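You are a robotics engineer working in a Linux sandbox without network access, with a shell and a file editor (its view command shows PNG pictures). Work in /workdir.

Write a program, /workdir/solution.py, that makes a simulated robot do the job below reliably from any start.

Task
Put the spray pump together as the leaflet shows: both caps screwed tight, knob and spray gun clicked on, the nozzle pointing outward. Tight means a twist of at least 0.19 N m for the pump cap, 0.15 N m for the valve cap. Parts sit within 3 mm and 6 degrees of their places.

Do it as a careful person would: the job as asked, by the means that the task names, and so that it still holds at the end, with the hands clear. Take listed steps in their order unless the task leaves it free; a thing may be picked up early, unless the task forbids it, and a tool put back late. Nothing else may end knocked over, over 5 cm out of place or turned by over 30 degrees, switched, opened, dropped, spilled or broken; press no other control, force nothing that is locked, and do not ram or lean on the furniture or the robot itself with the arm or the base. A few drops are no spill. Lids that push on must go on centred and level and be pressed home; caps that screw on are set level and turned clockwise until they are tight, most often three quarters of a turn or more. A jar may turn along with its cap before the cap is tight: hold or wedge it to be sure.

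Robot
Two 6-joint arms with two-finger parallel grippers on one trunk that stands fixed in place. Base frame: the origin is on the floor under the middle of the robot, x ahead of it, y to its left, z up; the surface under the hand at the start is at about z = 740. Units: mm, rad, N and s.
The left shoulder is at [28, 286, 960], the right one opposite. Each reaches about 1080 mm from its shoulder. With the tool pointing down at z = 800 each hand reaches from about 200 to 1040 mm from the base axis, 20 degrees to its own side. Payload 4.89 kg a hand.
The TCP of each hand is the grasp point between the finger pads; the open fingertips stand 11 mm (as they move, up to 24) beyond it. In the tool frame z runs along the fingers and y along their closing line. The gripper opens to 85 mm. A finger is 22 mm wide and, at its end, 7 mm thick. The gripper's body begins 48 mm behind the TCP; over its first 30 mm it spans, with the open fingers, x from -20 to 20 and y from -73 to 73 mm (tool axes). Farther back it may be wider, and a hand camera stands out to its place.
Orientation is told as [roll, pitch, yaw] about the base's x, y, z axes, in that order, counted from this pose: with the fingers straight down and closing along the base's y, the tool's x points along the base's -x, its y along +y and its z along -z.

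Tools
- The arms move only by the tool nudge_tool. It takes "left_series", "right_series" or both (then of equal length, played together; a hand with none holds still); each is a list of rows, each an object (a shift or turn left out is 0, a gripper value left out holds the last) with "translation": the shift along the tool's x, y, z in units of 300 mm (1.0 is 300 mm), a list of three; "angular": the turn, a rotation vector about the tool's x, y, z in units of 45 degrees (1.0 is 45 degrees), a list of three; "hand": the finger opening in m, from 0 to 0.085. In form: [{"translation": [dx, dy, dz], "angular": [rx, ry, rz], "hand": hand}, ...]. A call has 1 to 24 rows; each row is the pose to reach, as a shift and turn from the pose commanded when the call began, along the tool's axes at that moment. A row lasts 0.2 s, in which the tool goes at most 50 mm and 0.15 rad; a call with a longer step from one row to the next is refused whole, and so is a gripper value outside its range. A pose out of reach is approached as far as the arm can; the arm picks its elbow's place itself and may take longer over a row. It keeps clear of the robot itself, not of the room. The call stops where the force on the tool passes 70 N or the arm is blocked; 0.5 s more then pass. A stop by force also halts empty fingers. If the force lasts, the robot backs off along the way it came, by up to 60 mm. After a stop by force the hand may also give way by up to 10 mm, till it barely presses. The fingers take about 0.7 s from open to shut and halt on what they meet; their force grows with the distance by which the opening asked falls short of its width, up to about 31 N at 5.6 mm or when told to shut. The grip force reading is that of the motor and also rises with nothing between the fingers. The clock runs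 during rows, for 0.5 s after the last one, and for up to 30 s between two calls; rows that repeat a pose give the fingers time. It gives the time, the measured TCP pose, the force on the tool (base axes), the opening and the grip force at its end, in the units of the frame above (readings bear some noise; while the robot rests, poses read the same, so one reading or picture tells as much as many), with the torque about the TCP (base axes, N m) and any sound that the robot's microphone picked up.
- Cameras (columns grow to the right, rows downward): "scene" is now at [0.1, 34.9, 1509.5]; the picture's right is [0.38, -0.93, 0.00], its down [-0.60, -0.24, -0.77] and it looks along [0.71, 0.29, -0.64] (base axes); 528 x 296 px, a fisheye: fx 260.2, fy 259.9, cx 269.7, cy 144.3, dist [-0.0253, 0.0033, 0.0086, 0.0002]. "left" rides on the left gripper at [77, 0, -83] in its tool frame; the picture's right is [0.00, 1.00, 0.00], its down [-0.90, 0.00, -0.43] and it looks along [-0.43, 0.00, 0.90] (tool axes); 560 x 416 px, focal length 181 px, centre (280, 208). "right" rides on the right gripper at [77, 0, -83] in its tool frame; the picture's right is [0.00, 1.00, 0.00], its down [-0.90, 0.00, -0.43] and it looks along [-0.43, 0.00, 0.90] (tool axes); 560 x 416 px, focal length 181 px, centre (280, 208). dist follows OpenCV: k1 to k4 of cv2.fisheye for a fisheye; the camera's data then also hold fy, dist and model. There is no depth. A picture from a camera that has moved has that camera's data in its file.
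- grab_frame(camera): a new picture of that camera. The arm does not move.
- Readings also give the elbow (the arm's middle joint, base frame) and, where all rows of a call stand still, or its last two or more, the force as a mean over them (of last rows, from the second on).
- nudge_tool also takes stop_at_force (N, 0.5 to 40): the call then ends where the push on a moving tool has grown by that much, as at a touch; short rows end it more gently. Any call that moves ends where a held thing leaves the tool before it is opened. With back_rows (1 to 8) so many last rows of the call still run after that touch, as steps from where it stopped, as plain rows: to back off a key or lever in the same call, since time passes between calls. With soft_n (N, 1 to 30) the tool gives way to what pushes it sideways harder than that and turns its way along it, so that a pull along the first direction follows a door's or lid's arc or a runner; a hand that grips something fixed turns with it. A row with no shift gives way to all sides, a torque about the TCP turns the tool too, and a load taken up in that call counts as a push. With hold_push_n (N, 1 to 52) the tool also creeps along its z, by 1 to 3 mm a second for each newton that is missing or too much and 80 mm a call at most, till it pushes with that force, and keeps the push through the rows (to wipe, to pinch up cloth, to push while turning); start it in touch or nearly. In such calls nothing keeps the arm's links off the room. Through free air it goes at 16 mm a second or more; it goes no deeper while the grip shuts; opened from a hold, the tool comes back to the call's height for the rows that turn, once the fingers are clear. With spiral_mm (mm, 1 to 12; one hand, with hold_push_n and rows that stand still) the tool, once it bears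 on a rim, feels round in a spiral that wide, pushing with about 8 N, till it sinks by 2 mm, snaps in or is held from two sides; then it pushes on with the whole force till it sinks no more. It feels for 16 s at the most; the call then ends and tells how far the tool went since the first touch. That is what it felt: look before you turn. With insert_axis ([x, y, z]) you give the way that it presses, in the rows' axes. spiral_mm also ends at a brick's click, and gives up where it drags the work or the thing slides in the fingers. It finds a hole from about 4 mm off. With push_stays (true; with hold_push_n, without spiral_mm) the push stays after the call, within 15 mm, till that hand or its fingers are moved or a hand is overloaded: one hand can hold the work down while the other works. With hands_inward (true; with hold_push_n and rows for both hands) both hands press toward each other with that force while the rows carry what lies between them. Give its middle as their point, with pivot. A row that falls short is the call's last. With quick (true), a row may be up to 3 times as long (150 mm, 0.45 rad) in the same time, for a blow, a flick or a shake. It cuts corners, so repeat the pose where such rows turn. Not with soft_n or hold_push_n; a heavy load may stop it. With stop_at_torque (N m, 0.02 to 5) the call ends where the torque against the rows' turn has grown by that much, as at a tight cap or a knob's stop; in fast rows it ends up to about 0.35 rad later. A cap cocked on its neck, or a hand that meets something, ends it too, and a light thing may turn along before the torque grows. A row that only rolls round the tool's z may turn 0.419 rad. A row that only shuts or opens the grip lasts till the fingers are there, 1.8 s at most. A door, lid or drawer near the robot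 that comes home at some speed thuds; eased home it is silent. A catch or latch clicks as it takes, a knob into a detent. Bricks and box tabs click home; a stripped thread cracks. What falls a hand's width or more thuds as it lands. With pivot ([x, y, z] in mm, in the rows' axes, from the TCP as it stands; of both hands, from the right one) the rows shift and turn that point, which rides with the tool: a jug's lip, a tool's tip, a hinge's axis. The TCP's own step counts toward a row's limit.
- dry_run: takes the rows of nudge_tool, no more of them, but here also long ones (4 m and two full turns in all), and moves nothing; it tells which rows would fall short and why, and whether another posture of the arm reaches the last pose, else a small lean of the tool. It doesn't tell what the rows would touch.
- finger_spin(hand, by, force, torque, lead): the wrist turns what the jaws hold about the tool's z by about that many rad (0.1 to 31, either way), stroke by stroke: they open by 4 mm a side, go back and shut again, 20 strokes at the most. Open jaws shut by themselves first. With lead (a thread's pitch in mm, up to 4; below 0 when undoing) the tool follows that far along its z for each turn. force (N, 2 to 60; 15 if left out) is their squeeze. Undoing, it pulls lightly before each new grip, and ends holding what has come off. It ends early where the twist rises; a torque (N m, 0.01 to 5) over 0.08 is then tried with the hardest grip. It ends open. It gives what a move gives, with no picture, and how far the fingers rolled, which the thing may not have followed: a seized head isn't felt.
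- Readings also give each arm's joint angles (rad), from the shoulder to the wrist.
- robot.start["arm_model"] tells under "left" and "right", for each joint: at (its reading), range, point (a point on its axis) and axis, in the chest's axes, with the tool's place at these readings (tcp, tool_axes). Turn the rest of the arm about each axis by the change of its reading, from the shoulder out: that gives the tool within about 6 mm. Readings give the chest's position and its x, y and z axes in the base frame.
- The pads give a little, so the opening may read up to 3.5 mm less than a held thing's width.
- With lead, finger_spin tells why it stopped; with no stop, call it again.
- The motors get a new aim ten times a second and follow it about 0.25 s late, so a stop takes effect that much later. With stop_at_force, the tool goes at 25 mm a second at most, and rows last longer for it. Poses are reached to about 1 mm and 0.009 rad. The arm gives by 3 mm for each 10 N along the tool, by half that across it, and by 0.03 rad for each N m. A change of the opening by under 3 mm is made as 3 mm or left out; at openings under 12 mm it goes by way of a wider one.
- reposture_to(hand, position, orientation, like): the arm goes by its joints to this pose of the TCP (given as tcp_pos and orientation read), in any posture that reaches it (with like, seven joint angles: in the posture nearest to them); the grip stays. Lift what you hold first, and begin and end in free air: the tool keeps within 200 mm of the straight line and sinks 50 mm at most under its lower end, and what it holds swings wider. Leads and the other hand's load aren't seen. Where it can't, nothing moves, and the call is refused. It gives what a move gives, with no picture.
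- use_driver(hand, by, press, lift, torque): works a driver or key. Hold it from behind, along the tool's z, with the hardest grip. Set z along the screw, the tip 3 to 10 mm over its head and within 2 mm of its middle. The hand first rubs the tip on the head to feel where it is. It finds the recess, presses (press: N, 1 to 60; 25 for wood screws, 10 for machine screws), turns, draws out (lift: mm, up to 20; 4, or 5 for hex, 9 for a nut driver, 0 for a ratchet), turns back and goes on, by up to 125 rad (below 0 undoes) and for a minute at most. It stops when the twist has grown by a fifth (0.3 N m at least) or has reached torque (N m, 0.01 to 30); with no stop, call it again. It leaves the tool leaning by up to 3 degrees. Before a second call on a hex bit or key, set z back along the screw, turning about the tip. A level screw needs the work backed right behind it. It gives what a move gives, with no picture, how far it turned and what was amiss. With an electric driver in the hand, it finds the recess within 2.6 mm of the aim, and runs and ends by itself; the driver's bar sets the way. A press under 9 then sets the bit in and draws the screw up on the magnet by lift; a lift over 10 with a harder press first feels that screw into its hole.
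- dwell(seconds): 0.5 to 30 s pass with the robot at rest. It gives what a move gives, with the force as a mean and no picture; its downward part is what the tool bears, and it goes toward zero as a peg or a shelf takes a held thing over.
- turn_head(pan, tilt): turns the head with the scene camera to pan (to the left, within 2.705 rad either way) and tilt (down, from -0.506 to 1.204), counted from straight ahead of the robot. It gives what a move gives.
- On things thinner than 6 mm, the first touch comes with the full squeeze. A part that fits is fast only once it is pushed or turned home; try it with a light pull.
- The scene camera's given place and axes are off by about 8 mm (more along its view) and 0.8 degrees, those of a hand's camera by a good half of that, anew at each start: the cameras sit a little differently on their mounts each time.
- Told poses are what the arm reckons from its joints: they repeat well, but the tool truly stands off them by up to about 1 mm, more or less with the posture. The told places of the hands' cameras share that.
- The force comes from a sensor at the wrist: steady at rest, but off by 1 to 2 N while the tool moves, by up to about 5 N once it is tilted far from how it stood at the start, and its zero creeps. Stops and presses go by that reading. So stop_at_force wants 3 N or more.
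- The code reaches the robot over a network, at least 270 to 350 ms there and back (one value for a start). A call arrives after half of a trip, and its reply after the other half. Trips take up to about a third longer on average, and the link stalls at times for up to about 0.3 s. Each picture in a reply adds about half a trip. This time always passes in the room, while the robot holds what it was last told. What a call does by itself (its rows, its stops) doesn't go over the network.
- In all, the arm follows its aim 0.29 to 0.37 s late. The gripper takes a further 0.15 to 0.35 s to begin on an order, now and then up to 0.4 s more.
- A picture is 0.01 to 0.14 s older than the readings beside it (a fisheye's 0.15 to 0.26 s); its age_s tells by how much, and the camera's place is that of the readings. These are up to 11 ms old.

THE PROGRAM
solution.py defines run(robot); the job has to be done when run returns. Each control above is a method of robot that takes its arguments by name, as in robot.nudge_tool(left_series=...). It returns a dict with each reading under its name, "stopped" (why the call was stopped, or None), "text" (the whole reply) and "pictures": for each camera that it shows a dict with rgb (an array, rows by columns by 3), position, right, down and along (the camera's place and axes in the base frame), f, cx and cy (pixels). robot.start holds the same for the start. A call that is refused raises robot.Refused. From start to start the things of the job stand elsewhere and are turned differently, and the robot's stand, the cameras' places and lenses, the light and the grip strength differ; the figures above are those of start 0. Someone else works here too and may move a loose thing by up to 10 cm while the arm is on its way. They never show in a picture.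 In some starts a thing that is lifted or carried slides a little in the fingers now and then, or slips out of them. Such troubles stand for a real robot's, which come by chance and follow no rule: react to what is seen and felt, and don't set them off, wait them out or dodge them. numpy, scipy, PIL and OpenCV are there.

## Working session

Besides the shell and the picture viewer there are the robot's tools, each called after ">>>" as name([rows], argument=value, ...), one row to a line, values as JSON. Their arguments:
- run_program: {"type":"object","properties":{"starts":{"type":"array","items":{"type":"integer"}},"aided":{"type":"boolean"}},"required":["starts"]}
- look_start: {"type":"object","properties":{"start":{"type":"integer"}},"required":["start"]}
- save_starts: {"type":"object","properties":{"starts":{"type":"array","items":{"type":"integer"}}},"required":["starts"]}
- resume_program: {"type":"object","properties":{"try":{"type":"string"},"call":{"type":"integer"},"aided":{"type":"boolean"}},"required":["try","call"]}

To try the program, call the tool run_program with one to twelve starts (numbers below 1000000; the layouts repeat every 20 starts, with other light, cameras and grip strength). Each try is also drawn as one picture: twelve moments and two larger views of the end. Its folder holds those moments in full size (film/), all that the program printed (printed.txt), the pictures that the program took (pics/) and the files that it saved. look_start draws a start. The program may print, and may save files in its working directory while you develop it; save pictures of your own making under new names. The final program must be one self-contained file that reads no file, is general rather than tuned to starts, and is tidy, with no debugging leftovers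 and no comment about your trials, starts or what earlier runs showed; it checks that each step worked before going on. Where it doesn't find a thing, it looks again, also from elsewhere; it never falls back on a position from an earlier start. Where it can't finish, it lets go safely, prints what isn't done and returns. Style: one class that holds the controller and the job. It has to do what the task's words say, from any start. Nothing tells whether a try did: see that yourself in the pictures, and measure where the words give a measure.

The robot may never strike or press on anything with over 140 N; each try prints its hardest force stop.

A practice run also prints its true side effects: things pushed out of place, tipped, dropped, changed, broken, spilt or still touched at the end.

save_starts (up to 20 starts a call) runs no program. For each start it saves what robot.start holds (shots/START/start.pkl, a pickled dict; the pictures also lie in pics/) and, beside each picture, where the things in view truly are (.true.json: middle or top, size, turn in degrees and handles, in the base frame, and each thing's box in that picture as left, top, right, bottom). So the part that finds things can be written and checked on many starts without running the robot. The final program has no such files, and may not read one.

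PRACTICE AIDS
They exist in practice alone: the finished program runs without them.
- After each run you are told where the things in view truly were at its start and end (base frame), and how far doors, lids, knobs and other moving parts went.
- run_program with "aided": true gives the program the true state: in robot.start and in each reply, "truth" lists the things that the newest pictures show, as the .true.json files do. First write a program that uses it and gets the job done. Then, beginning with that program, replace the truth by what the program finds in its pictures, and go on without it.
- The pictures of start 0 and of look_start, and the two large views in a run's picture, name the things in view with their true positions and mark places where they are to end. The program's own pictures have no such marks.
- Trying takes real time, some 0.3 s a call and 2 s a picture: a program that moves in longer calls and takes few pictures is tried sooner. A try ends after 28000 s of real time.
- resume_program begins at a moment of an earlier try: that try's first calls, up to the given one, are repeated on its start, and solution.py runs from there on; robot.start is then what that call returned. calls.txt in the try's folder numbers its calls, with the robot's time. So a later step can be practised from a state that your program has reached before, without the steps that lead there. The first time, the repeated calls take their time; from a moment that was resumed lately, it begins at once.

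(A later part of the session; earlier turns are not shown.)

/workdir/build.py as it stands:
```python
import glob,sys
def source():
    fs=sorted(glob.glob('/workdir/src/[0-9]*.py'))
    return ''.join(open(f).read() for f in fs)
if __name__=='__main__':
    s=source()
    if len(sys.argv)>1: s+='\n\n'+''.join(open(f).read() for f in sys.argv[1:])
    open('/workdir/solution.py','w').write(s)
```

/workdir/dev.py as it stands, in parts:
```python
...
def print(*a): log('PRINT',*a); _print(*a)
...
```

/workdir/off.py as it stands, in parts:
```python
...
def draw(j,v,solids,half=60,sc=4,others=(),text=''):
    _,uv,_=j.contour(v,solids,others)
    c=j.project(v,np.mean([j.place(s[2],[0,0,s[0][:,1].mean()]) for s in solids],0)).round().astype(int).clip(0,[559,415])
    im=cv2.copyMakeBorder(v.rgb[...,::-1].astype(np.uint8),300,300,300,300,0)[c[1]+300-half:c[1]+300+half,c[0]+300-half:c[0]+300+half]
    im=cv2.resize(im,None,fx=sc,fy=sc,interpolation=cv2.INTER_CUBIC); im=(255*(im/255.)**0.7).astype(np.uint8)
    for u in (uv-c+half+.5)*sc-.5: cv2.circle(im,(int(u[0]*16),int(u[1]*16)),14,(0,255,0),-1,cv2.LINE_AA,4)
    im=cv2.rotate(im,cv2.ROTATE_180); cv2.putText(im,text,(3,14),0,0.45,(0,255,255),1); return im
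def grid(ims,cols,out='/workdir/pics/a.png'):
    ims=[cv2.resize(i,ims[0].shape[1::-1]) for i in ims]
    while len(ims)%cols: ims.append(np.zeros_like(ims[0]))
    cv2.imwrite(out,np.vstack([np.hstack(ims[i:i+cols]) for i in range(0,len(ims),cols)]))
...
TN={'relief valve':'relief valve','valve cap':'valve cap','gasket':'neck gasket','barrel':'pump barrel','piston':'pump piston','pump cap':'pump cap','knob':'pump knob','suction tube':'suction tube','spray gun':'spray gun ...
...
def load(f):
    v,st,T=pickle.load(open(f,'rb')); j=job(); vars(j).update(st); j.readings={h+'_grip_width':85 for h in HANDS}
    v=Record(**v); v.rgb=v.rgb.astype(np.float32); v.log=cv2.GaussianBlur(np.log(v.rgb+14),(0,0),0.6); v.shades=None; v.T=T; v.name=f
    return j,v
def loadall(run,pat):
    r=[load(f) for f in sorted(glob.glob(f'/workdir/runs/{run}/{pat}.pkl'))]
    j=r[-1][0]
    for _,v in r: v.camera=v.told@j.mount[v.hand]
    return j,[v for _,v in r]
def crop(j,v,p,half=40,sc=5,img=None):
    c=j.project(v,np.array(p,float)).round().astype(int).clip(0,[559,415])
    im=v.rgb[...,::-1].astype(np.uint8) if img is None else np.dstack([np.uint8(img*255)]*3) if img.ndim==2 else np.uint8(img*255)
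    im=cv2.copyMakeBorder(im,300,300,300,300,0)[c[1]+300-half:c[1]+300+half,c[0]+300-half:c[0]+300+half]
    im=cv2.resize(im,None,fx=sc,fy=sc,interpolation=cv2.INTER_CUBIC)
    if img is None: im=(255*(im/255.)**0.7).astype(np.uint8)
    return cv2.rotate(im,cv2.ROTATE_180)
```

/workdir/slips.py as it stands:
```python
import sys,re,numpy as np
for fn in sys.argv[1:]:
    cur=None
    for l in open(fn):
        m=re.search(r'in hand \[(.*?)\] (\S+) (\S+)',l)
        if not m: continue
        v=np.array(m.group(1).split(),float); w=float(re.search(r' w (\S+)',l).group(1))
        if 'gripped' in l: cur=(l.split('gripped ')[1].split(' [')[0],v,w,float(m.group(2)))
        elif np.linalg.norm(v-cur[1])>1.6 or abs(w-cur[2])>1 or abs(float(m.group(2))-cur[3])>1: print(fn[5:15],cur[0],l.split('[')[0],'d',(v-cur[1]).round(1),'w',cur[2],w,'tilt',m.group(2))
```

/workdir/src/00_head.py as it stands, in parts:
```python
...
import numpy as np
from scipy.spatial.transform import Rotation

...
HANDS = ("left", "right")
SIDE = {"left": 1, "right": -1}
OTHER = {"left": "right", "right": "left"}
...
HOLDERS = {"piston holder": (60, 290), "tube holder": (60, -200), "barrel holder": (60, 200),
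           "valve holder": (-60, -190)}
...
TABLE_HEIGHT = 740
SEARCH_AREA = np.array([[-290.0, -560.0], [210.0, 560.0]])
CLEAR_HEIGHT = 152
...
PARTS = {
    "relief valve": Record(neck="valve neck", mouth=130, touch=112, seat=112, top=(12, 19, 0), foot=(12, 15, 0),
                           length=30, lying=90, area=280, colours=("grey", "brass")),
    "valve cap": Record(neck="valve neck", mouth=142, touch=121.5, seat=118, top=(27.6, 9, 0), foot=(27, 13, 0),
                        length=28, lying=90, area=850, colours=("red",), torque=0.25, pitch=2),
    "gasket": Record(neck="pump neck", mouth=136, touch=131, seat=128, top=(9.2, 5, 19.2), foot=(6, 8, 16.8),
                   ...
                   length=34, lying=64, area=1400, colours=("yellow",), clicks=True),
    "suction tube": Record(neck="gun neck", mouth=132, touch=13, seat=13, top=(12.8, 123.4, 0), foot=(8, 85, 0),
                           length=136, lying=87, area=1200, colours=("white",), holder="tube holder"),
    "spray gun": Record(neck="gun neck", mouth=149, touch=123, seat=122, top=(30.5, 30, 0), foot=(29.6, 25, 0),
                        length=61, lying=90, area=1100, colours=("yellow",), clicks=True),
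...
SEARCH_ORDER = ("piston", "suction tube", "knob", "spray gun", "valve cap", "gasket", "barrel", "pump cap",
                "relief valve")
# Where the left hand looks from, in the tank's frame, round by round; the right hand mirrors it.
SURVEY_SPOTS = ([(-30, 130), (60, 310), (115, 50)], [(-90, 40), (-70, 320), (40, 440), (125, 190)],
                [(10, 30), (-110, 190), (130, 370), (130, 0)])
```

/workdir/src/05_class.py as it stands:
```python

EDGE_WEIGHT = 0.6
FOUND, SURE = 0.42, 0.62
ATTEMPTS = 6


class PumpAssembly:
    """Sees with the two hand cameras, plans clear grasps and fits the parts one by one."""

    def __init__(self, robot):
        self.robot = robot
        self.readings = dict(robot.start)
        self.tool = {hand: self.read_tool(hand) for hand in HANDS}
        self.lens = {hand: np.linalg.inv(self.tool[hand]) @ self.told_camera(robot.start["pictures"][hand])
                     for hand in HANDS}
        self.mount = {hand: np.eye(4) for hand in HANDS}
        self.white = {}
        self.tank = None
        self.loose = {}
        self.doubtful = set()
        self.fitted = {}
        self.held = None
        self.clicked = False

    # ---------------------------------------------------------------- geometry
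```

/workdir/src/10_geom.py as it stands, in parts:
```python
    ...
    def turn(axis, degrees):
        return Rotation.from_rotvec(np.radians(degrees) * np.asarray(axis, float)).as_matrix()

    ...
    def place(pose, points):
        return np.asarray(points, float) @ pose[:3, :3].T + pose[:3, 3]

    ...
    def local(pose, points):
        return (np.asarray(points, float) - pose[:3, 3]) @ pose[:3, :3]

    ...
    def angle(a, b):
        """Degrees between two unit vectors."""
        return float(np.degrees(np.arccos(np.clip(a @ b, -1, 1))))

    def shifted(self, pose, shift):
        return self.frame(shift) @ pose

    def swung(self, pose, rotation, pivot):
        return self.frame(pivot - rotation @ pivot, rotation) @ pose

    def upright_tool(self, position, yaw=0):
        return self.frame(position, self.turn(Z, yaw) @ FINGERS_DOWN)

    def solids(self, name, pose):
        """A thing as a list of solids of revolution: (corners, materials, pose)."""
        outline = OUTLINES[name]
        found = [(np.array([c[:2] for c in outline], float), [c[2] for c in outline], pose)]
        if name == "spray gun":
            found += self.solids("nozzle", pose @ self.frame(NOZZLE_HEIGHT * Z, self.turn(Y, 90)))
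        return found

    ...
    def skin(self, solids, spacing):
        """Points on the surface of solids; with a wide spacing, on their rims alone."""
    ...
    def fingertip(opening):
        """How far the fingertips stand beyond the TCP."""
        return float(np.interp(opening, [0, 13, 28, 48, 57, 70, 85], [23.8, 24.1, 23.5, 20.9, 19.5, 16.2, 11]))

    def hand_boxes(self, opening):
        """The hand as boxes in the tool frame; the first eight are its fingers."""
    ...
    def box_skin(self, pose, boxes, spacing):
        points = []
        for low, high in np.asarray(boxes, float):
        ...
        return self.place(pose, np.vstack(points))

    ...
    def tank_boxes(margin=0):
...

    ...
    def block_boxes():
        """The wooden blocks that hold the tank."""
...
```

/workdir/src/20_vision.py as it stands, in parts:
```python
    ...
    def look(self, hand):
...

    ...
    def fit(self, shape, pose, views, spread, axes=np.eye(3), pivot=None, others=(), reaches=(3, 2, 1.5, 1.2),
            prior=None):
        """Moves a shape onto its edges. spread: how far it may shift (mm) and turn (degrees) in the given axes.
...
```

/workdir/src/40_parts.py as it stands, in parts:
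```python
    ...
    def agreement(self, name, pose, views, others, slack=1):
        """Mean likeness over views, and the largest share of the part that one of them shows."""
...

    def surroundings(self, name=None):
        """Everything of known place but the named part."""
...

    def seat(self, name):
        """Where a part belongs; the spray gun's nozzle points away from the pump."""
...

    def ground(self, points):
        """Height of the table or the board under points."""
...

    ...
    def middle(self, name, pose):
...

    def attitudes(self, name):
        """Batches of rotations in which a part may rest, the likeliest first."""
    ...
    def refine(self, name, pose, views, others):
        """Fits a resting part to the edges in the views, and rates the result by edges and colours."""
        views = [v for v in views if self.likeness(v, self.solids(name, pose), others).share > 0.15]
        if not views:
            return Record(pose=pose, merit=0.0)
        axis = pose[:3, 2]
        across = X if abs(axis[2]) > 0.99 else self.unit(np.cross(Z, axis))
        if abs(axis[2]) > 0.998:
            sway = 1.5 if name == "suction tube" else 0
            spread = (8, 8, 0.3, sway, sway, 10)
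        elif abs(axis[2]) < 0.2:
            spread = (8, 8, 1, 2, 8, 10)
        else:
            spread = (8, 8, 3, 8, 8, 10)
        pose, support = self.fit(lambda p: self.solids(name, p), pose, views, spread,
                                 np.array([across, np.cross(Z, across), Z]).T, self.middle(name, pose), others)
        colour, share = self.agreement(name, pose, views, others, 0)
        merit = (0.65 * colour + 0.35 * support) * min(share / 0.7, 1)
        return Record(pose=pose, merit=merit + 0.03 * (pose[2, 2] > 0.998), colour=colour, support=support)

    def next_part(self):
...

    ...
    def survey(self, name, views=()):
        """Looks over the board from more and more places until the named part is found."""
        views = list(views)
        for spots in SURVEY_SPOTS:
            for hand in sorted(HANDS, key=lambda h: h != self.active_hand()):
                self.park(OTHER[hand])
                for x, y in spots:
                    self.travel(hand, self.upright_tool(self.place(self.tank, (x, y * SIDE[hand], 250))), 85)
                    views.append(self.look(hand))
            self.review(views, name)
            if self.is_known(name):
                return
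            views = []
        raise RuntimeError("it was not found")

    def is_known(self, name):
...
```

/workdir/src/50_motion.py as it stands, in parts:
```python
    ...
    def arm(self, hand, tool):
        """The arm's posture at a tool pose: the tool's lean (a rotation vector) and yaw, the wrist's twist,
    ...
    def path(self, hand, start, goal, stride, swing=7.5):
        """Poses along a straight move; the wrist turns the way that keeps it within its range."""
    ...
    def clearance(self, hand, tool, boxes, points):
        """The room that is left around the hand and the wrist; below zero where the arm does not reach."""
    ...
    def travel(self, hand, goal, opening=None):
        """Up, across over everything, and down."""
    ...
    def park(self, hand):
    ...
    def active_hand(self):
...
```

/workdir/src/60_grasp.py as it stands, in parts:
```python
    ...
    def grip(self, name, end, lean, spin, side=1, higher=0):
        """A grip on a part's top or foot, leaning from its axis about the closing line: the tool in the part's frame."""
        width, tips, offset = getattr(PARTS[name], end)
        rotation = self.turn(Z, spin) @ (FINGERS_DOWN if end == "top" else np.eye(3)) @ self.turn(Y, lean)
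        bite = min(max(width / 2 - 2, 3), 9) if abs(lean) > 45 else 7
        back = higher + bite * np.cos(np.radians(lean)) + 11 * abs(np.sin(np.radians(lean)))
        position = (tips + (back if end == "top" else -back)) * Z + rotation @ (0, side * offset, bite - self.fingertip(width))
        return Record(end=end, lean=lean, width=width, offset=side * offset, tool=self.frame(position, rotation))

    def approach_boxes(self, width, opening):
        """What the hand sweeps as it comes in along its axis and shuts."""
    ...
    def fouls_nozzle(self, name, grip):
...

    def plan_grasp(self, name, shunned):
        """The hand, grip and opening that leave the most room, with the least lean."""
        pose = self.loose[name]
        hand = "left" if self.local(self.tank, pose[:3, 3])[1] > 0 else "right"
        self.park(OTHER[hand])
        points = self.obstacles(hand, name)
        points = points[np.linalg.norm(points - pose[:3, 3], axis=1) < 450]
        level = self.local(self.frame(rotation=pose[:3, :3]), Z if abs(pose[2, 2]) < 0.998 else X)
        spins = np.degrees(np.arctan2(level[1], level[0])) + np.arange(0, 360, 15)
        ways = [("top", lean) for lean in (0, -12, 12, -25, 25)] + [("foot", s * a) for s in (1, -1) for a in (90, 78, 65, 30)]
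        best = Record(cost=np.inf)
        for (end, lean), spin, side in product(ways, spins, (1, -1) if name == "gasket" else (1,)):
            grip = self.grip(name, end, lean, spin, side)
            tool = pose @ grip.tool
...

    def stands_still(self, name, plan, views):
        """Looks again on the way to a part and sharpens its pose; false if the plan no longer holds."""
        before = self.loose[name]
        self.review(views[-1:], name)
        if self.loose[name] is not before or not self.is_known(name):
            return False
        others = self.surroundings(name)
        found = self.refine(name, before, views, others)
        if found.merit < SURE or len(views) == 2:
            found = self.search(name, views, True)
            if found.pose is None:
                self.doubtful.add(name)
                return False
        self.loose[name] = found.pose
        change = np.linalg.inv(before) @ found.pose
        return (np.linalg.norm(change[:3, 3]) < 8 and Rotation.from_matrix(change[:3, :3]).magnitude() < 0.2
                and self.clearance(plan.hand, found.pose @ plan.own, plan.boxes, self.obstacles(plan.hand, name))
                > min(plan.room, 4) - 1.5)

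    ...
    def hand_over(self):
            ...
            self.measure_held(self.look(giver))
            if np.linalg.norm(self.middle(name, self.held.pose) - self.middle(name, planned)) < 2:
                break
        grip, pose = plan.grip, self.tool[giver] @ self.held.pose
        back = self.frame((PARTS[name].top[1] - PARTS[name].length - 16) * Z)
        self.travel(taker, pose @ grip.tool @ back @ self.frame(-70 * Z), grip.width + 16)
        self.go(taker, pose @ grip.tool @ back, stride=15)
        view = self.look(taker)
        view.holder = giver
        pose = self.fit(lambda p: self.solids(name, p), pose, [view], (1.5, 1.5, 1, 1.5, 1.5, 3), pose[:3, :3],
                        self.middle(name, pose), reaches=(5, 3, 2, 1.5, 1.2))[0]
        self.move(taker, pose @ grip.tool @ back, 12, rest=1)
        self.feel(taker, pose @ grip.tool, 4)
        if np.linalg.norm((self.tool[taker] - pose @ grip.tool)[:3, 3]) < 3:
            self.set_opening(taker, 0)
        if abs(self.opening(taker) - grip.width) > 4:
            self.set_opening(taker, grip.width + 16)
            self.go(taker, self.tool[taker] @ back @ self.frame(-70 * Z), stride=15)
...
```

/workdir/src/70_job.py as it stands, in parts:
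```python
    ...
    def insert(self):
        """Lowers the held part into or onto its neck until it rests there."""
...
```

```bash
cd /workdir && python3 slips.py runs/00[3-9]*/log.txt runs/010*/log.txt 2>&1 | head -30; grep -B6 -A2 "left the tool" runs/009_start4/log.txt runs/010_start1/log.txt | cut -c1-230
```

```text
009_start2 neck gasket 135.1  lift  d [ 0.5 -0.1 14.7] w 44.8 44.4 tilt 0
009_start2 neck gasket 137.3  lift  d [-0.1 -0.2 99.6] w 44.8 44.4 tilt 0
009_start2 neck gasket 139.4  carried  d [  1.3  76.1 165.4] w 44.8 44.4 tilt 0
009_start2 neck gasket 141.4  back  d [ 8.000e-01 -1.000e-01  1.649e+02] w 44.8 44.4 tilt 0
009_start2 neck gasket 145.5  down  d [-0.1  0.   5.9] w 44.8 44.4 tilt 0
009_start3 valve cap 111.8  lift  d [ -3.    3.2 -24.8] w 0.0 0.0 tilt 0
009_start3 valve cap 113.8  lift  d [-7.1  4.5 38.7] w 0.0 0.0 tilt 0
009_start3 valve cap 115.7  carried  d [ -5.4  -6.6 114.2] w 0.0 0.0 tilt 0
009_start3 valve cap 117.7  back  d [ -4.8   2.8 113.8] w 0.0 0.0 tilt 0
009_start3 neck gasket 134.8  lift  d [0.  0.1 3.9] w 44.5 44.5 tilt 1
009_start3 neck gasket 136.9  lift  d [ 0.7 -1.1 99.6] w 44.5 43.9 tilt 0
009_start3 neck gasket 138.9  carried  d [  0.7 -33.6 166. ] w 44.5 43.9 tilt 0
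009_start3 neck gasket 140.8  back  d [  0.6  -1.4 164.4] w 44.5 43.9 tilt 0
009_start3 neck gasket 145.0  down  d [ 1.1 -0.2  6.3] w 44.5 43.9 tilt 0
009_start4 valve cap 117.8  back  d [ 10.1  -1.3 164.3] w 27.6 0.0 tilt 0
009_start4 neck gasket 133.6  lift  d [-0.2  0.2 14.4] w 44.4 43.9 tilt 0
009_start4 neck gasket 135.8  lift  d [-0.5  0.8 99.9] w 44.4 43.9 tilt 0
009_start4 neck gasket 138.6  carried  d [ -0.6 215.5 164.4] w 44.4 43.9 tilt 0
009_start4 neck gasket 141.5  back  d [ 9.000e-01 -1.000e-01  1.658e+02] w 44.4 43.9 tilt 0
009_start4 neck gasket 145.6  down  d [-0.5  0.2  6.5] w 44.4 43.9 tilt 0
009_start4 pump piston 187.2  lift  d [ 0.9 -0.6 14.7] w 0.0 0.0 tilt 97
009_start4 pump piston 189.5  lift  d [  0.7   0.9 100. ] w 0.0 0.0 tilt 97
009_start4 pump piston 191.9  carried  d [  1.1 125.6 164.5] w 0.0 0.0 tilt 97
009_start4 pump piston 194.1  back  d [ -0.4  -1.2 164.6] w 0.0 0.0 tilt 97
009_start4 pump cap 221.1  down  d [-0.7  0.6 -3.9] w 55.9 55.9 tilt 0
009_start4 spray gun 290.6  lift  d [-3.2  0.  10.1] w 30.4 30.4 tilt 100
009_start4 spray gun 292.8  lift  d [-3.1  0.  10.7] w 30.4 30.4 tilt 99
009_start4 spray gun 295.6  carried  d [-2.9 -0.1 10.5] w 30.4 30.4 tilt 100
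009_start4 spray gun 298.3  back  d [-2.3  0.5 10. ] w 30.4 30.4 tilt 100
009_start4 spray gun 302.2  down  d [-2.4  0.   8.8] w 30.4 30.4 tilt 96
runs/009_start4/log.txt-90.2  back [ 377.8 -160.   958.7] Fz -0.9 w 12.4 42.2 | in hand [-0.1  0.  26.7] 1 123.0
runs/009_start4/log.txt-94.6  down [ 376.4 -160.1  793.6] Fz 0.5 w 12.4 42.7 | in hand [-0.8  0.2 26.6] 1 123.0
runs/009_start4/log.txt-108.0 gripped valve cap [ 617.  -240.9  783.9] Fz 0.0 w 27.6 43.2 | in hand [-0.  -0.  17.9] 0 -73.0
runs/009_start4/log.txt-109.9  lift [ 616.6 -240.5  798. ] Fz -0.6 w 27.6 43.3 | in hand [-0.3 -0.6 18. ] 1 -73.0
runs/009_start4/log.txt-112.1  lift [ 618.1 -240.7  883.7] Fz -1.0 w 27.6 42.5 | in hand [ 0.  -0.2 17.7] 0 -73.0
runs/009_start4/log.txt-114.9  carried [616.3 -60.1 948.4] Fz -0.3 w 27.6 43.0 | in hand [ 0.2  0.2 17.4] 0 -73.0
runs/009_start4/log.txt:  !! 117.8 stopped in row 6 (right hand): the held thing left the tool; the commanded pose is now the measured one
runs/009_start4/log.txt-  !! 117.8 heard: thud
runs/009_start4/log.txt-117.8  back [ 617.2 -241.6  948.3] Fz -0.3 w 0.0 31.3 | in hand [ 10.1  -1.3 182.2] 0 -81.0
--
runs/010_start1/log.txt-right_elbow: [249.9, -262.9, 1306.0]
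runs/010_start1/log.txt-right joints allow a turn about the tool's z of: [2.269, -3.665]
runs/010_start1/log.txt-chest position: [-0.5, -0.0, 960.0]
runs/010_start1/log.txt-chest axes: [[1.0, 0.0, 0.0005], [0.0, 1.0, 0.0001], [-0.0005, -0.0001, 1.0]]
runs/010_start1/log.txt-head pan, tilt: [-0.019, 0.789]
runs/010_start1/log.txt-107.6 dwell [535.2 120.6 913.8] Fz 25.0 w 39.1 3.4 | in hand [ 0.2 -0.5 27.8] 0 -145.0
runs/010_start1/log.txt:  !! 109.0 stopped in row 2 (right hand): the held thing left the tool; the commanded pose is now the measured one
runs/010_start1/log.txt-109.0 up 20 [535.1 119.9 921.5] Fz 0.1 w 38.4 0.1 | in hand [ 0.1 -0.  35.5] 0 -145.0
runs/010_start1/log.txt-110.9 touch [535.  119.9 914.3] Fz 1.0 w 38.4 0.1 | in hand [ 0.  -0.  28.3] 0 -145.0
```

```bash
cd /workdir && cat > t5.py <<'EOF'
from off import *
ims=[]
for f in ('0075*','0078*','0081*'):
    j,vs=loadall('011_start1',f); v=vs[0]
    P=j.loose['valve cap'] if j.held is None else v.tool@j.held.pose
    ims+=[crop(j,v,j.middle('valve cap',P),50,4),draw(j,v,j.solids('valve cap',P),50,4)]
grid(ims[::2]+ims[1::2],3)
EOF
python3 t5.py
```

```text
(no output)
```

View /workdir/pics/a.png

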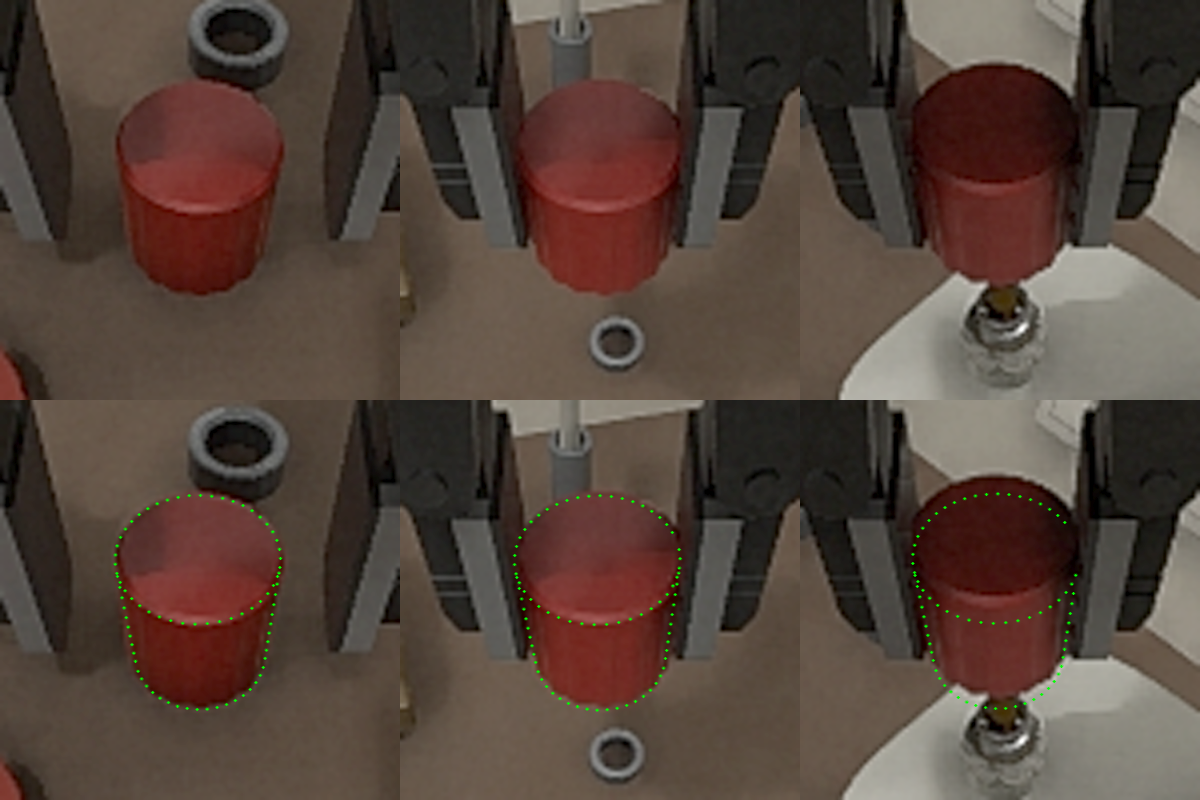

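```bash
cd /workdir && cat > t6.py <<'EOF'
from off import *
import sys
# free fit of the held part in each held view, against the truth
for run in sys.argv[1:]:
  for f in sorted(glob.glob(f'runs/{run}/*.pkl')):
    if not any(k in f for k in ('install','insert','hand_over')) : continue
    j,v=load(f)
    if j.held is None or j.held.hand!=v.hand: continue
    n=j.held.name; t=v.T.get(TN[n]); P=v.tool@j.held.pose
    cen=lambda p: j.place(p,[18.5,0,30.5]) if n=='spray gun' else j.middle(n,p)
    true=j.local(v.tool,t['centre']); piv=j.place(v.tool,(0,0,15))
    Q,q=j.fit(lambda p:j.solids(n,p),P,[v],(8,1,8,0.6,8,6),v.tool[:3,:3],piv,reaches=(5,4,3,2,1.5,1.2,1.2))
    print(os.path.basename(f)[:12],'%-12s'%n,'true',true.round(1),'prior-true',(j.local(v.tool,cen(P))-true).round(1),'fit-true',(j.local(v.tool,cen(Q))-true).round(1),'tilt %.1f/%s'%(j.angle(Q[:3,2],Z),t['tilt']),'%.2f'%q)
EOF
python3 t6.py 011_start1 011_start6 | head -42
```

```text
0058_install relief valve true [ 0.8 -0.1 28.6] prior-true [-0.4  0.1 -0. ] fit-true [-3.2  0.1  3.2] tilt 3.8/1 0.88
0061_insert. relief valve true [ 0.5 -0.5 28.7] prior-true [-0.2  0.1 -0.3] fit-true [ 0.3  0.2 -1.2] tilt 0.6/1 0.85
0078_install valve cap    true [ 0.5 -0.  17.4] prior-true [0.5 0.  1.2] fit-true [ 0.6 -0.5  0.2] tilt 2.0/2 0.85
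0081_insert. valve cap    true [ 0.4 -0.3 13.7] prior-true [ 0.4 -0.   4.7] fit-true [-0.9  0.3  1.8] tilt 4.0/1 0.81
0083_insert. valve cap    true [ 0.6 -0.5 14.1] prior-true [-3.3  0.8  4. ] fit-true [-1.   0.4  1.5] tilt 0.5/3 0.83
0091_insert. valve cap    true [ 0.6 -0.2 13.4] prior-true [-3.2  0.5  4.6] fit-true [-1.1  0.2  2.3] tilt 0.1/3 0.86
0099_insert. valve cap    true [ 0.7 -1.7 14. ] prior-true [-3.2  2.   3.9] fit-true [-0.9  1.6  1.3] tilt 0.4/3 0.87
0101_insert. valve cap    true [ 0.4 -0.1 13.8] prior-true [-2.7  0.4  3.6] fit-true [-0.8  0.1  1.7] tilt 0.4/3 0.82
0138_install gasket       true [  0.1 -19.9  21.6] prior-true [0.1 0.7 0.8] fit-true [ 0.3  0.7 -1. ] tilt 3.0/4 0.69
0141_insert. gasket       true [  0.3 -20.   21.5] prior-true [-0.2  0.3  0.2] fit-true [-0.9  0.   1.2] tilt 1.4/0 0.82
0058_install relief valve true [ 1.5 -0.  29. ] prior-true [-1.2  0.  -0.5] fit-true [-0.7  0.1 -1.7] tilt 0.7/0 0.87
0061_insert. relief valve true [ 2.   0.2 28.5] prior-true [-1.8 -0.1 -0.1] fit-true [-1.3 -0.1 -1. ] tilt 0.8/0 0.78
0077_install valve cap    true [ 0.7 -0.1 18.9] prior-true [-0.8  0.1 -0.3] fit-true [-2.9  0.3  1.3] tilt 3.4/0 0.86
0080_insert. valve cap    true [ 0.  -0.1 18.8] prior-true [-0.5  0.2 -0.4] fit-true [-2.   0.3  1.2] tilt 3.6/0 0.80
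0124_install gasket       true [ -0.3 -18.9  23.8] prior-true [ 0.4 -0.3 -0.3] fit-true [-0.8 -1.   0.1] tilt 1.8/1 0.67
0127_insert. gasket       true [  0.8 -19.   24. ] prior-true [-1.2 -0.8 -0.7] fit-true [-2.2 -1.1  0.7] tilt 2.7/1 0.71
0129_insert. gasket       true [  0.1 -18.1  23.5] prior-true [-1.5 -1.9  1.1] fit-true [-1.6 -1.9  1.1] tilt 0.4/4 0.73
0146_install barrel       true [-0.5  0.3 71.1] prior-true [-0.8 -0.3 -1. ] fit-true [-1.1 -0.8 -0.1] tilt 0.4/1 0.78
0148_insert. barrel       true [-0.9  0.9 71.2] prior-true [-0.4 -1.4 -0.9] fit-true [-0.6 -1.3 -0.4] tilt 0.3/0 0.82
0167_install piston       true [ 0.   0.7 67.2] prior-true [-0.3 -0.7 -0.6] fit-true [-0.8 -0.9  1.1] tilt 0.6/0 0.64
0169_insert. piston       true [-0.4  1.1 67. ] prior-true [ 0.3 -1.2 -0.3] fit-true [ 0.2 -1.3  0.6] tilt 0.4/0 0.57
0193_install pump cap     true [ 1.2 -0.2 16.1] prior-true [-1.   0.2  0.1] fit-true [-2.8 -0.3  1.3] tilt 1.7/0 0.72
0196_insert. pump cap     true [ 0.9  0.8 16. ] prior-true [-2.5 -1.3  1.4] fit-true [-2.4 -1.3  1.2] tilt 0.3/2 0.72
0233_install knob         true [ 0.9  0.  19.7] prior-true [-0.8 -0.  -0.9] fit-true [-1.3  0.2 -0.6] tilt 0.8/0 0.86
0235_insert. knob         true [ 1.2  0.4 20.2] prior-true [-1.3 -0.2 -1.5] fit-true [-1.4 -0.2 -1. ] tilt 1.4/0 0.86
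0254_install suction tube true [ 1.  -0.4 80. ] prior-true [-0.7  0.4  0.1] fit-true [-2.5  0.2 -0.4] tilt 2.1/0 0.75
0256_insert. suction tube true [ 1.1  0.4 80.4] prior-true [-0.5 -0.7 -0.5] fit-true [ 2.2 -0.6  0.6] tilt 3.8/1 0.79
0289_install spray gun    true [-16.3  18.4  20.1] prior-true [ 0.4 -0.2 -1.6] fit-true [ 0.3 -0.1 -1.5] tilt 92.0/90 0.82
0304_install spray gun    true [16.6 18.6 19.7] prior-true [ 0.  -0.5 -0.5] fit-true [-0.6 -0.1 -0.5] tilt 90.3/90 0.79
0321_install spray gun    true [ 16.5 -17.1  20.6] prior-true [ 0.1 -0.8 -1.3] fit-true [-0.6 -0.6 -0.6] tilt 90.1/90 0.80
0326_hand_ov spray gun    true [ 16.6 -17.7  21.2] prior-true [-0.7 -0.1 -1.5] fit-true [-0.6 -0.1 -1.6] tilt 44.0/44 0.78
0339_insert. spray gun    true [17.1  3.6 22.3] prior-true [0.7 0.7 0. ] fit-true [ 0.6 -0.  -0.8] tilt 0.2/0 0.67
0362_install spray gun    true [-20.7  -7.   36.2] prior-true [  4.6  -1.5 -13.6] fit-true [  2.   -1.9 -11.7] tilt 0.7/9 0.51
0366_insert. spray gun    true [-23.9  -7.9  29.3] prior-true [5.7 0.9 0.7] fit-true [-0.8  1.4 -2.2] tilt 19.6/19 0.84
0368_insert. spray gun    true [-24.7  -7.5  19. ] prior-true [-0.1  0.8  6. ] fit-true [-1.6  1.1  6.9] tilt 7.0/21 0.79
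0370_insert. spray gun    true [-24.4  -7.4  16.9] prior-true [-2.8  0.7  7.3] fit-true [-0.9  1.2  7.9] tilt 3.4/14 0.74
0384_insert. spray gun    true [-23.1  -7.   12.8] prior-true [-3.7  0.4 11.7] fit-true [ 1.3  0.9 10.2] tilt 8.9/20 0.64
0386_insert. spray gun    true [-23.2  -7.5  12.9] prior-true [-2.3  0.6 -0.3] fit-true [-0.5  0.5 -2.6] tilt 0.9/2 0.80
0394_insert. spray gun    true [-23.1  -7.8  13.2] prior-true [-2.2  1.2 -0.7] fit-true [-0.6  0.9 -2.7] tilt 1.3/3 0.80
```

```bash
cd /workdir && cp -r src src_011 && python3 - <<'EOF'
import re
def sub(f,a,b,cnt=1):
    s=open(f).read()
    assert s.count(a)>=1,(f,a[:60])
    open(f,'w').write(s.replace(a,b) if cnt==0 else s.replace(a,b,cnt))
def method(f,name,new):
    s=open(f).read()
    m=re.search(r'(    @staticmethod\n)?    def '+name+r'\(.*?(?=\n    (?:def |@static|# ---)|\n\ndef |\Z)',s,re.S)
    assert m,name
    open(f,'w').write(s[:m.start()]+new.strip('\n')+'\n'+s[m.end():])
open('ed.py','w').write('''import re
def sub(f,a,b,cnt=1):
    f='/workdir/src/'+f if '/' not in f and f[0].isdigit() else f
    s=open(f).read()
    assert s.count(a)>=1,(f,a[:60])
    open(f,'w').write(s.replace(a,b) if cnt==0 else s.replace(a,b,cnt))
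def method(name,new):
    import glob
    for f in sorted(glob.glob('/workdir/src/[0-9]*.py')):
        s=open(f).read()
        m=re.search(r'(    @staticmethod\\n)?    def '+name+r'\\(.*?(?=\\n    (?:def |@static|# ---)|\\n\\ndef |\\Z)',s,re.S)
        if m:
            open(f,'w').write(s[:m.start()]+(new.strip('\\n')+'\\n' if new.strip() else '')+s[m.end()+(0 if new.strip() else 1):]); return
    assert 0,name
''')
EOF
python3 - <<'EOF'
import sys; sys.path.insert(0,'/workdir')
from ed import *
sub('00_head.py','from scipy.spatial.transform import Rotation','from scipy.spatial import cKDTree\nfrom scipy.spatial.transform import Rotation')
sub('00_head.py','[[-290.0, -560.0], [210.0, 560.0]]','[[-250.0, -520.0], [200.0, 520.0]]')
sub('00_head.py','mouth=132, touch=13, seat=13','mouth=132, touch=14, seat=14')
sub('00_head.py','mouth=149, touch=123, seat=122','mouth=150, touch=117.5, seat=116')
sub('00_head.py','''SURVEY_SPOTS = ([(-30, 130), (60, 310), (115, 50)], [(-90, 40), (-70, 320), (40, 440), (125, 190)],
                [(10, 30), (-110, 190), (130, 370), (130, 0)])''','''SURVEY_SPOTS = ([(-45, 110), (-35, 320), (100, 300), (115, 50)], [(-100, 20), (-100, 230), (30, 440), (125, 180)],
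                [(20, 30), (20, 200), (-90, 400), (130, 400), (130, 0)])''')
sub('00_head.py','FOUND, SURE = 0.42, 0.62','FOUND, SURE = 0.45, 0.65')
sub('05_class.py','        self.clicked = False\n','        self.clicked = False\n        self.fastened = set()\n')
sub('05_class.py','''

    # ---------------------------------------------------------------- geometry
''','\n')
method('search','''
    def search(self, name, views, thorough, last=None):
        """The pose in which a part best explains the views, with its merit; last is where it was before."""
        part, others = PARTS[name], self.surroundings(name)
        guesses = [] if last is None else [last, self.flipped(name, last)]
        if hasattr(part, "holder"):
            guesses.append(self.tank @ self.frame((*HOLDERS[part.holder], 0)))
        if name == self.next_part():
            guesses.append(self.shifted(self.seat(name), (part.touch - part.seat) * Z * (name != "gasket")))
        best, blobs = Record(pose=None, merit=0.0), None
        for rotations in [None] + self.attitudes(name)[:None if thorough else 1]:
            if rotations:
                if blobs is None:
                    blobs = sorted((b for v in views for b in self.blobs(name, v, others)), key=lambda b: b.rank)[:8]
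                guesses = [pose for blob in blobs for pose in self.guesses(name, blob, rotations, others)]
            guesses.sort(key=lambda p: self.oddness(name, p) - self.agreement(name, p, views, others, 2)[0])
            for pose in guesses[:4]:
                found = self.refine(name, pose, views, others)
                best = found if found.merit > best.merit + 0.01 else best
            if best.merit > SURE:
                break
        return best

    def flipped(self, name, pose):
        """A pose turned end for end."""
        return self.swung(pose, self.turn(X if abs(pose[2, 2]) > 0.8 else Z, 180), self.middle(name, pose))

    def oddness(self, name, pose):
        """How unlikely it is, from 0 to 1, that a part has come to rest in a pose."""
        points = self.skin(self.solids(name, pose), 6)
        xy = self.local(self.tank, self.middle(name, pose))[:2]
        if not ((xy > SEARCH_AREA[0]) & (xy < SEARCH_AREA[1])).all():
            return 1.0
        inside = np.zeros(len(points), bool)
        for other in set(self.loose) - self.doubtful - {name}:
            for corners, _, frame in self.solids(other, self.loose[other]):
                x, y, z = self.local(frame, points).T
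                inside |= (np.hypot(x, y) < corners[:, 0].max()) & (z > corners[:, 1].min()) & (z < corners[:, 1].max())
        if inside.mean() > 0.2:
            return 1.0
        tilt = self.angle(pose[:3, 2], Z)
        if tilt < 3 or tilt > 177 or abs(tilt - PARTS[name].lying) < 7:
            return 0.0 if tilt < 3 or name == "spray gun" else 0.05
        propped = np.ptp(self.ground(points)) > 0 or cKDTree(self.scenery(name)).query(points)[0].min() < 5
        return 0.1 if propped else 0.3
''')
sub('40_parts.py','''        merit = (0.65 * colour + 0.35 * support) * min(share / 0.7, 1)
        return Record(pose=pose, merit=merit + 0.03 * (pose[2, 2] > 0.998), colour=colour, support=support)''',
'''        merit = np.sqrt(max(colour, 0) * support) * min(share / 0.7, 1) - self.oddness(name, pose)
        return Record(pose=pose, merit=merit, colour=colour, support=support)''')
sub('40_parts.py','return Record(pose=pose, merit=0.0)','return Record(pose=pose, merit=0.0, colour=0.0, support=0.0)')
method('review','''
    def has_left(self, name, views):
        """Whether views from near by show that a part is no longer where it was."""
        pose, others = self.loose[name], self.surroundings(name)
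        views = [view for view in views if np.linalg.norm((pose - view.tool)[:2, 3]) < 230]
        if not views:
            return False
        score, share = self.agreement(name, pose, views, others, 3)
        if share < 0.5 or score > 0.4:
            return False
        found = self.refine(name, pose, views, others)
        return found.colour < 0.15 or found.support < 0.5 or np.linalg.norm((found.pose - pose)[:3, 3]) > 6

    def review(self, views, wanted):
        """Checks the remembered places of parts against new views, and looks for those that are missing."""
        names = [n for n in SEARCH_ORDER if n not in self.fitted and not (self.held and self.held.name == n)]
        gone = {name for name in names if self.is_known(name) and self.has_left(name, views)}
        last = {name: self.loose.pop(name) for name in names if name in gone or name in self.doubtful}
        for least in (SURE, FOUND):
            for name in (n for n in names if n not in self.loose):
                found = self.search(name, views, least == FOUND and (name in wanted or name in gone), last.get(name))
                if found.merit > least:
                    self.loose[name] = found.pose
                    self.doubtful.discard(name)
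        for name in set(last) - set(self.loose):
            self.loose[name] = last[name]
            self.doubtful.add(name)
''')
method('survey','''
    def survey(self, wanted, views=()):
        """Looks over the board from more and more places until the wanted parts are found."""
        views = list(views)
        for spots in SURVEY_SPOTS:
            for hand in sorted(HANDS, key=lambda h: h != self.active_hand()):
                self.park(OTHER[hand])
                for x, y in spots:
                    self.travel(hand, self.upright_tool(self.place(self.tank, (x, y * SIDE[hand], 250))), 85)
                    views.append(self.look(hand))
            self.review(views, wanted)
            if all(self.is_known(name) for name in wanted):
                return
            views = []
''')
method('obstacles','''
    def scenery(self, name=None):
        """Points on everything that stands on the board, the named part apart."""
        return np.vstack([self.box_skin(self.tank, self.tank_boxes(1) + self.block_boxes(), 6),
                          self.skin(self.surroundings(name), 5)])

    def obstacles(self, hand, name=None):
        """Points on everything that a hand may not touch: the scenery, the leaflet and the other hand."""
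        y, z = np.mgrid[-330:331:15, -12:260:15].reshape(2, -1)
        leaflet = self.place(self.tank, np.c_[156 + z / 2, y, z])
        other = self.box_skin(self.tool[OTHER[hand]], self.hand_boxes(self.opening(OTHER[hand])), 9)
        return np.vstack([self.scenery(name), leaflet, other])
''')
sub('60_grasp.py','min(max(width / 2 - 2, 3), 9)','min(max(width / 2 - 2.5, 3), 12)')
method('plan_grasp','''
    def grasp_options(self, name, pose, fine):
        """Grips that come at a resting part from above, each with a measure of how awkward it is."""
        part = PARTS[name]
        level = pose[2, :3] if abs(pose[2, 2]) < 0.998 else pose[0, :3]
        spins = np.degrees(np.arctan2(level[1], level[0])) + np.arange(0, 360, 5 if fine else 15)
        leans = (0, 6, 12, 18, 25, 32) if fine else (0, 12, 25)
        rises = {0, np.clip(part.length - part.top[1] - 7, 0, 9)} if fine else {0}
        ways = ([("top", lean, rise) for lean in {s * a for s in (1, -1) for a in leans} for rise in rises]
                + [("foot", s * a, 0) for s in (1, -1) for a in (90, 78, 65, 30)])
        for (end, lean, rise), spin, side in product(ways, spins, (1, -1) if name == "gasket" else (1,)):
            grip = self.grip(name, end, lean, spin, side, rise)
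            tool = pose @ grip.tool
            tilt, skew = self.angle(-Z, tool[:3, 2]), abs(90 - self.angle(Z, tool[:3, 1]))
            if tilt < 36 and not self.fouls_nozzle(name, grip):
                yield 0.15 * tilt + 0.1 * skew + 0.2 * rise + 0.2 * (abs(lean) if end == "top" else 120 - abs(lean)), grip

    def plan_grasp(self, name, shunned):
        """The hand, grip and opening that leave the most room, with the least lean."""
        pose = self.loose[name]
        hand = "left" if self.local(self.tank, pose[:3, 3])[1] > 0 else "right"
        self.park(OTHER[hand])
        points = self.obstacles(hand, name)
        points = points[np.linalg.norm(points - pose[:3, 3], axis=1) < 450]
        best = Record(cost=np.inf, room=0)
        for fine in (False, True):
            for effort, grip in sorted(self.grasp_options(name, pose, fine), key=lambda option: option[0]):
                tool = pose @ grip.tool
                effort += (0.012 * abs(self.arm(hand, tool).twist)
                           + 4 * sum(np.abs(tool[:3, :3] - old[:3, :3]).max() < 0.4 for old in shunned))
                tips = self.place(tool, list(product((-11, 11), (-grip.width / 2, grip.width / 2),
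                                                     [self.fingertip(grip.width)])))
                sunk = (self.ground(tips) + 1.2 - tips[:, 2]).max()
                if sunk > 3 or effort - 20 > best.cost:
                    continue
                tool = self.shifted(tool, max(sunk, 0) * Z)
                for spare in (16,) if name == "gasket" else (20, 10):
                    boxes = self.approach_boxes(grip.width, grip.width + spare)
                    room = self.clearance(hand, tool, boxes, points)
                    for up in (30, 60, 90, 120) if room > 1 and self.angle(-Z, tool[:3, 2]) > 3 else ():
                        room = min(room, self.clearance(hand, self.shifted(tool, up * Z), boxes, points))
                    cost = effort + 3 * (spare == 10) - 0.5 * min(room, 10) - 3 * min(room, 5)
                    if room > 1 and cost < best.cost:
                        best = Record(cost=cost, hand=hand, grip=grip, own=np.linalg.inv(pose) @ tool, room=room,
                                      opening=grip.width + spare, boxes=boxes)
            if best.room > 4:
                break
        if np.isinf(best.cost):
            self.doubtful.add(name)
            raise RuntimeError("there is no room to grasp it")
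        return best
''')
method('stands_still','''
    def stands_still(self, name, plan, views):
        """Looks again on the way to a part and sharpens its pose; false if the plan no longer holds."""
        before = self.loose[name]
        self.review(views[-1:], [name])
        if self.loose[name] is not before or not self.is_known(name):
            return False
        found = self.search(name, views, True, before)
        if found.merit < FOUND:
            self.doubtful.add(name)
            return False
        self.loose[name] = found.pose
        change = np.linalg.inv(before) @ found.pose
        return (np.linalg.norm(change[:3, 3]) < 8 and Rotation.from_matrix(change[:3, :3]).magnitude() < 0.2
                and self.clearance(plan.hand, found.pose @ plan.own, plan.boxes, self.obstacles(plan.hand, name))
                > min(plan.room, 4) - 1.5)
''')
sub('60_grasp.py','''            self.review(views, name)
        if not self.is_known(name):
            self.survey(name, views)''','''            self.review(views, [name])
        if not self.is_known(name):
            self.survey([name], views)
        if not self.is_known(name):
            raise RuntimeError("it was not found")''')
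sub('60_grasp.py','        view.holder = giver\n','')
EOF
cat > t2.py <<'EOF'
from off import *
import sys
def err(j,n,pose,T):
    t=T.get(TN[n])
    if t is None or pose is None: return 'none'
    c=j.place(pose,[18.5,0,30.5]) if n=='spray gun' else j.middle(n,pose)
    return f"{(c-t['centre']).round(1)} tilt {j.angle(pose[:3,2],Z):.0f}/{t['tilt']}"
for run in sys.argv[1:]:
    j,vs=loadall(run,'00[0-4]?_[cs]*'); cal=[v for v in vs if 'calib' in v.name]; sv=[v for v in vs if 'survey' in v.name][:8]
    vs=[cal[1],cal[7]]+sv; T=vs[-1].T; j.loose={}; j.doubtful=set()
    S=j.search
    def search(n,views,th,last=None):
        t=time.time(); b=S(n,views,th,last); print(run,'%-13s'%n,th,'%.2f'%b.merit,'%.2f %.2f'%(b.colour,b.support) if b.pose is not None else '',err(j,n,b.pose,T),'%.1fs'%(time.time()-t)); return b
    j.search=search; j.review(vs,list(PARTS))
EOF
python3 t2.py 011_start1 011_start2 011_start5
```

```text
Traceback (most recent call last):
  File "<stdin>", line 10, in <module>
  File "/workdir/ed.py", line 5, in sub
    assert s.count(a)>=1,(f,a[:60])
           ^^^^^^^^^^^^^
AssertionError: ('/workdir/src/00_head.py', 'FOUND, SURE = 0.42, 0.62')
Traceback (most recent call last):
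  File "/workdir/t2.py", line 14, in <module>
    j.search=search; j.review(vs,list(PARTS))
                     ~~~~~~~~^^^^^^^^^^^^^^^^
  File "src", line 733, in review
  File "/workdir/t2.py", line 13, in search
    t=time.time(); b=S(n,views,th,last); print(run,'%-13s'%n,th,'%.2f'%b.merit,'%.2f %.2f'%(b.colour,b.support) if b.pose is not None else '',err(j,n,b.pose,T),'%.1fs'%(time.time()-t)); return b
                     ~^^^^^^^^^^^^^^^^^
TypeError: PumpAssembly.search() takes 4 positional arguments but 5 were given
```

```bash
cd /workdir && time python3 t4.py | cut -c1-260
```

```text
0 rel:r -12 y15 r12 | val:r 0 y30 r17 | gas:l 0 y0 r25 | bar:l 0 y-15 r15 | pis:l 0 y0 r25 | pum:l 0 y-135 r10 | kno:r 0 y-0 r25 | suc:r 0 y15 r25 | spr:r 90 y76 r21 | ho 0.8 [ -30. -290.   90.] 1.4
1 rel:r 0 y-15 r20 | val:r 0 y-15 r17 | gas:r 0 y45 r25 | bar:l 0 y30 r25 | pis:l 0 y15 r25 | pum:l 0 y0 r25 | kno:r 0 y15 r19 | suc:r 0 y15 r25 | spr:r -90 y24 r25 | ho 0.7 [ -30. -290.   90.] 0.9
2 rel:r 0 y-45 r16 | val:r 0 y15 r20 | gas:l 0 y-15 r24 | bar:r 0 y30 r25 | pis:l 0 y0 r25 | pum:l 0 y-30 r25 | kno:r 0 y-75 r13 | suc:r 0 y-0 r25 | spr:r 90 y-45 r25 | ho 1.2 [ -30. -230.  130.] 1.2
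3 rel:r 0 y-0 r25 | val:r 0 y90 r5 | gas:l 0 y-15 r20 | bar:l 0 y-0 r25 | pis:l 0 y15 r25 | pum:l 0 y15 r25 | kno:r 0 y-15 r12 | suc:r 0 y15 r25 | spr:r 90 y-78 r25 | ho 0.8 [ -30. -290.   90.] 2.7
4 rel:r 0 y45 r12 | val:r 0 y0 r16 | gas:l 0 y45 r13 | bar:l 0 y15 r25 | pis:l 0 y15 r25 | pum:l 0 y30 r25 | kno:r 0 y15 r17 | suc:r 0 y15 r25 | spr:r -90 y-15 r25 | ho 1.0 [ -30. -230.  130.] 0.9
5 rel:r 0 y-30 r13 | val:r 0 y15 r25 | gas:l 0 y-30 r12 | bar:l 0 y15 r25 | pis:l 0 y-0 r25 | pum:l 0 y-30 r25 | kno:r 0 y-0 r25 | suc:r 0 y15 r25 | spr:r 90 y9 r19 | ho 0.8 [ -30. -290.   90.] 0.9
6 rel:r 0 y0 r25 | val:r 0 y30 r22 | gas:l 0 y0 r25 | bar:l 0 y-30 r25 | pis:l 0 y-0 r25 | pum:l 0 y-15 r25 | kno:r 0 y15 r25 | suc:r 0 y15 r25 | spr:r 90 y-16 r25 | ho 0.8 [ -30. -290.   90.] 0.9
7 rel:r 0 y60 r14 | valve cap FAIL there is no room to grasp it | gas:r 0 y150 r4 | bar:l 0 y30 r25 | pis:l 0 y15 r25 | pum:l 0 y30 r25 | kno:r 0 y15 r25 | suc:r 0 y15 r25 | spr:r -90 y27 r4 | ho 0.7 [ -30. -290.   90.] 6.2
8 rel:r 0 y-0 r14 | val:r 0 y15 r22 | gas:l 0 y-0 r20 | bar:l 0 y-15 r25 | pis:l 0 y0 r25 | pum:l 0 y45 r18 | kno:r 0 y0 r25 | suc:r 0 y15 r25 | spr:r 90 y-78 r25 | ho 0.8 [ -30. -290.   90.] 1.0
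9 rel:r 0 y0 r25 | val:r 0 y-15 r25 | gas:l 0 y-15 r13 | bar:l 0 y-30 r25 | pis:l 0 y-0 r25 | pum:l 0 y0 r25 | kno:r 0 y0 r15 | suc:r 0 y-0 r25 | spr:r -90 y-31 r25 | ho 1.0 [ -30. -230.  130.] 0.8
10 rel:r 0 y0 r25 | val:r 0 y15 r16 | gas:l 0 y-30 r18 | bar:l 0 y-15 r25 | pis:l 0 y15 r25 | pum:l 0 y-15 r25 | kno:r 0 y15 r25 | suc:r 0 y15 r25 | spr:r 90 y5 r25 | ho 1.1 [ -30. -230.  130.] 0.9
11 rel:r 0 y-0 r25 | val:r -12 y30 r22 | gas:l 0 y-15 r25 | bar:l 0 y15 r25 | pis:l 0 y-0 r25 | pum:l 0 y0 r25 | kno:r 0 y-15 r15 | suc:r 0 y15 r25 | spr:r 90 y-74 r8 | ho 0.8 [ -30. -290.   90.] 1.2
12 rel:r 0 y15 r17 | val:r 0 y30 r25 | gas:l 0 y-45 r25 | bar:l 0 y0 r25 | pis:l 0 y0 r25 | kno:r 0 y-15 r25 | suc:r 0 y0 r25 | spr:r -90 y-44 r25 | ho 1.0 [ -30. -230.  130.] 0.8
13 rel:r 0 y-0 r20 | val:r 0 y15 r15 | gas:l 0 y-0 r25 | bar:l 0 y0 r25 | pis:l 0 y15 r25 | pum:l 0 y-15 r25 | kno:r 0 y-0 r25 | suc:r 0 y15 r25 | spr:r -90 y-41 r10 | ho 0.7 [ -30. -290.   90.] 0.7
14 rel:r 0 y0 r25 | val:l 0 y-15 r25 | gas:l 0 y0 r25 | bar:l 0 y0 r13 | pis:l 0 y-0 r25 | pum:l 0 y15 r25 | kno:r 0 y-30 r16 | suc:r 0 y15 r25 | spr:r -90 y98 r25 | ho 0.7 [ -30. -290.   90.] 0.7
15 rel:r 0 y-15 r15 | val:r 0 y15 r25 | gas:l 0 y15 r13 | bar:l 0 y15 r20 | pis:l 0 y15 r25 | pum:l 0 y-0 r16 | kno:r 0 y-45 r14 | suc:r 0 y15 r25 | spr:r 90 y-74 r25 | ho 0.8 [ -30. -290.   90.] 0.8
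16 rel:r 0 y-15 r14 | val:r 0 y-15 r25 | gas:l 0 y-0 r17 | bar:l 0 y-15 r25 | pis:l 0 y-0 r25 | pum:l 0 y-15 r25 | kno:r 0 y0 r25 | suc:r 0 y-0 r25 | spr:r 90 y88 r25 | ho 1.1 [ -30. -230.  130.] 0.8
17 rel:r 0 y15 r25 | val:r 0 y15 r25 | gas:r 12 y30 r14 | bar:l 0 y15 r25 | pis:l 0 y15 r25 | pum:r 0 y30 r20 | kno:r 0 y15 r22 | suc:r 0 y15 r25 | spr:r 90 y-21 r25 | ho 0.8 [ -30. -290.   90.] 2.1
18 rel:r 0 y-15 r25 | val:r 12 y-60 r12 | gas:l -12 y-30 r25 | bar:l 0 y-15 r25 | pis:l 0 y-0 r25 | pum:l 0 y-15 r25 | kno:r 0 y-150 r11 | suc:r 0 y-0 r25 | spr:r 90 y-89 r18 | ho 1.1 [ -30. -230.  130.] 2.9
19 rel:r 0 y-0 r13 | val:l 0 y-45 r25 | gas:l 0 y-30 r25 | bar:l 0 y0 r25 | pis:l 0 y0 r25 | pum:l 0 y-90 r8 | kno:r 0 y-30 r25 | suc:r 0 y-0 r25 | spr:r 90 y-7 r25 | ho 1.2 [ -30. -230.  130.] 1.3
real	0m29.765s
user	0m29.208s
sys	0m0.586s
```

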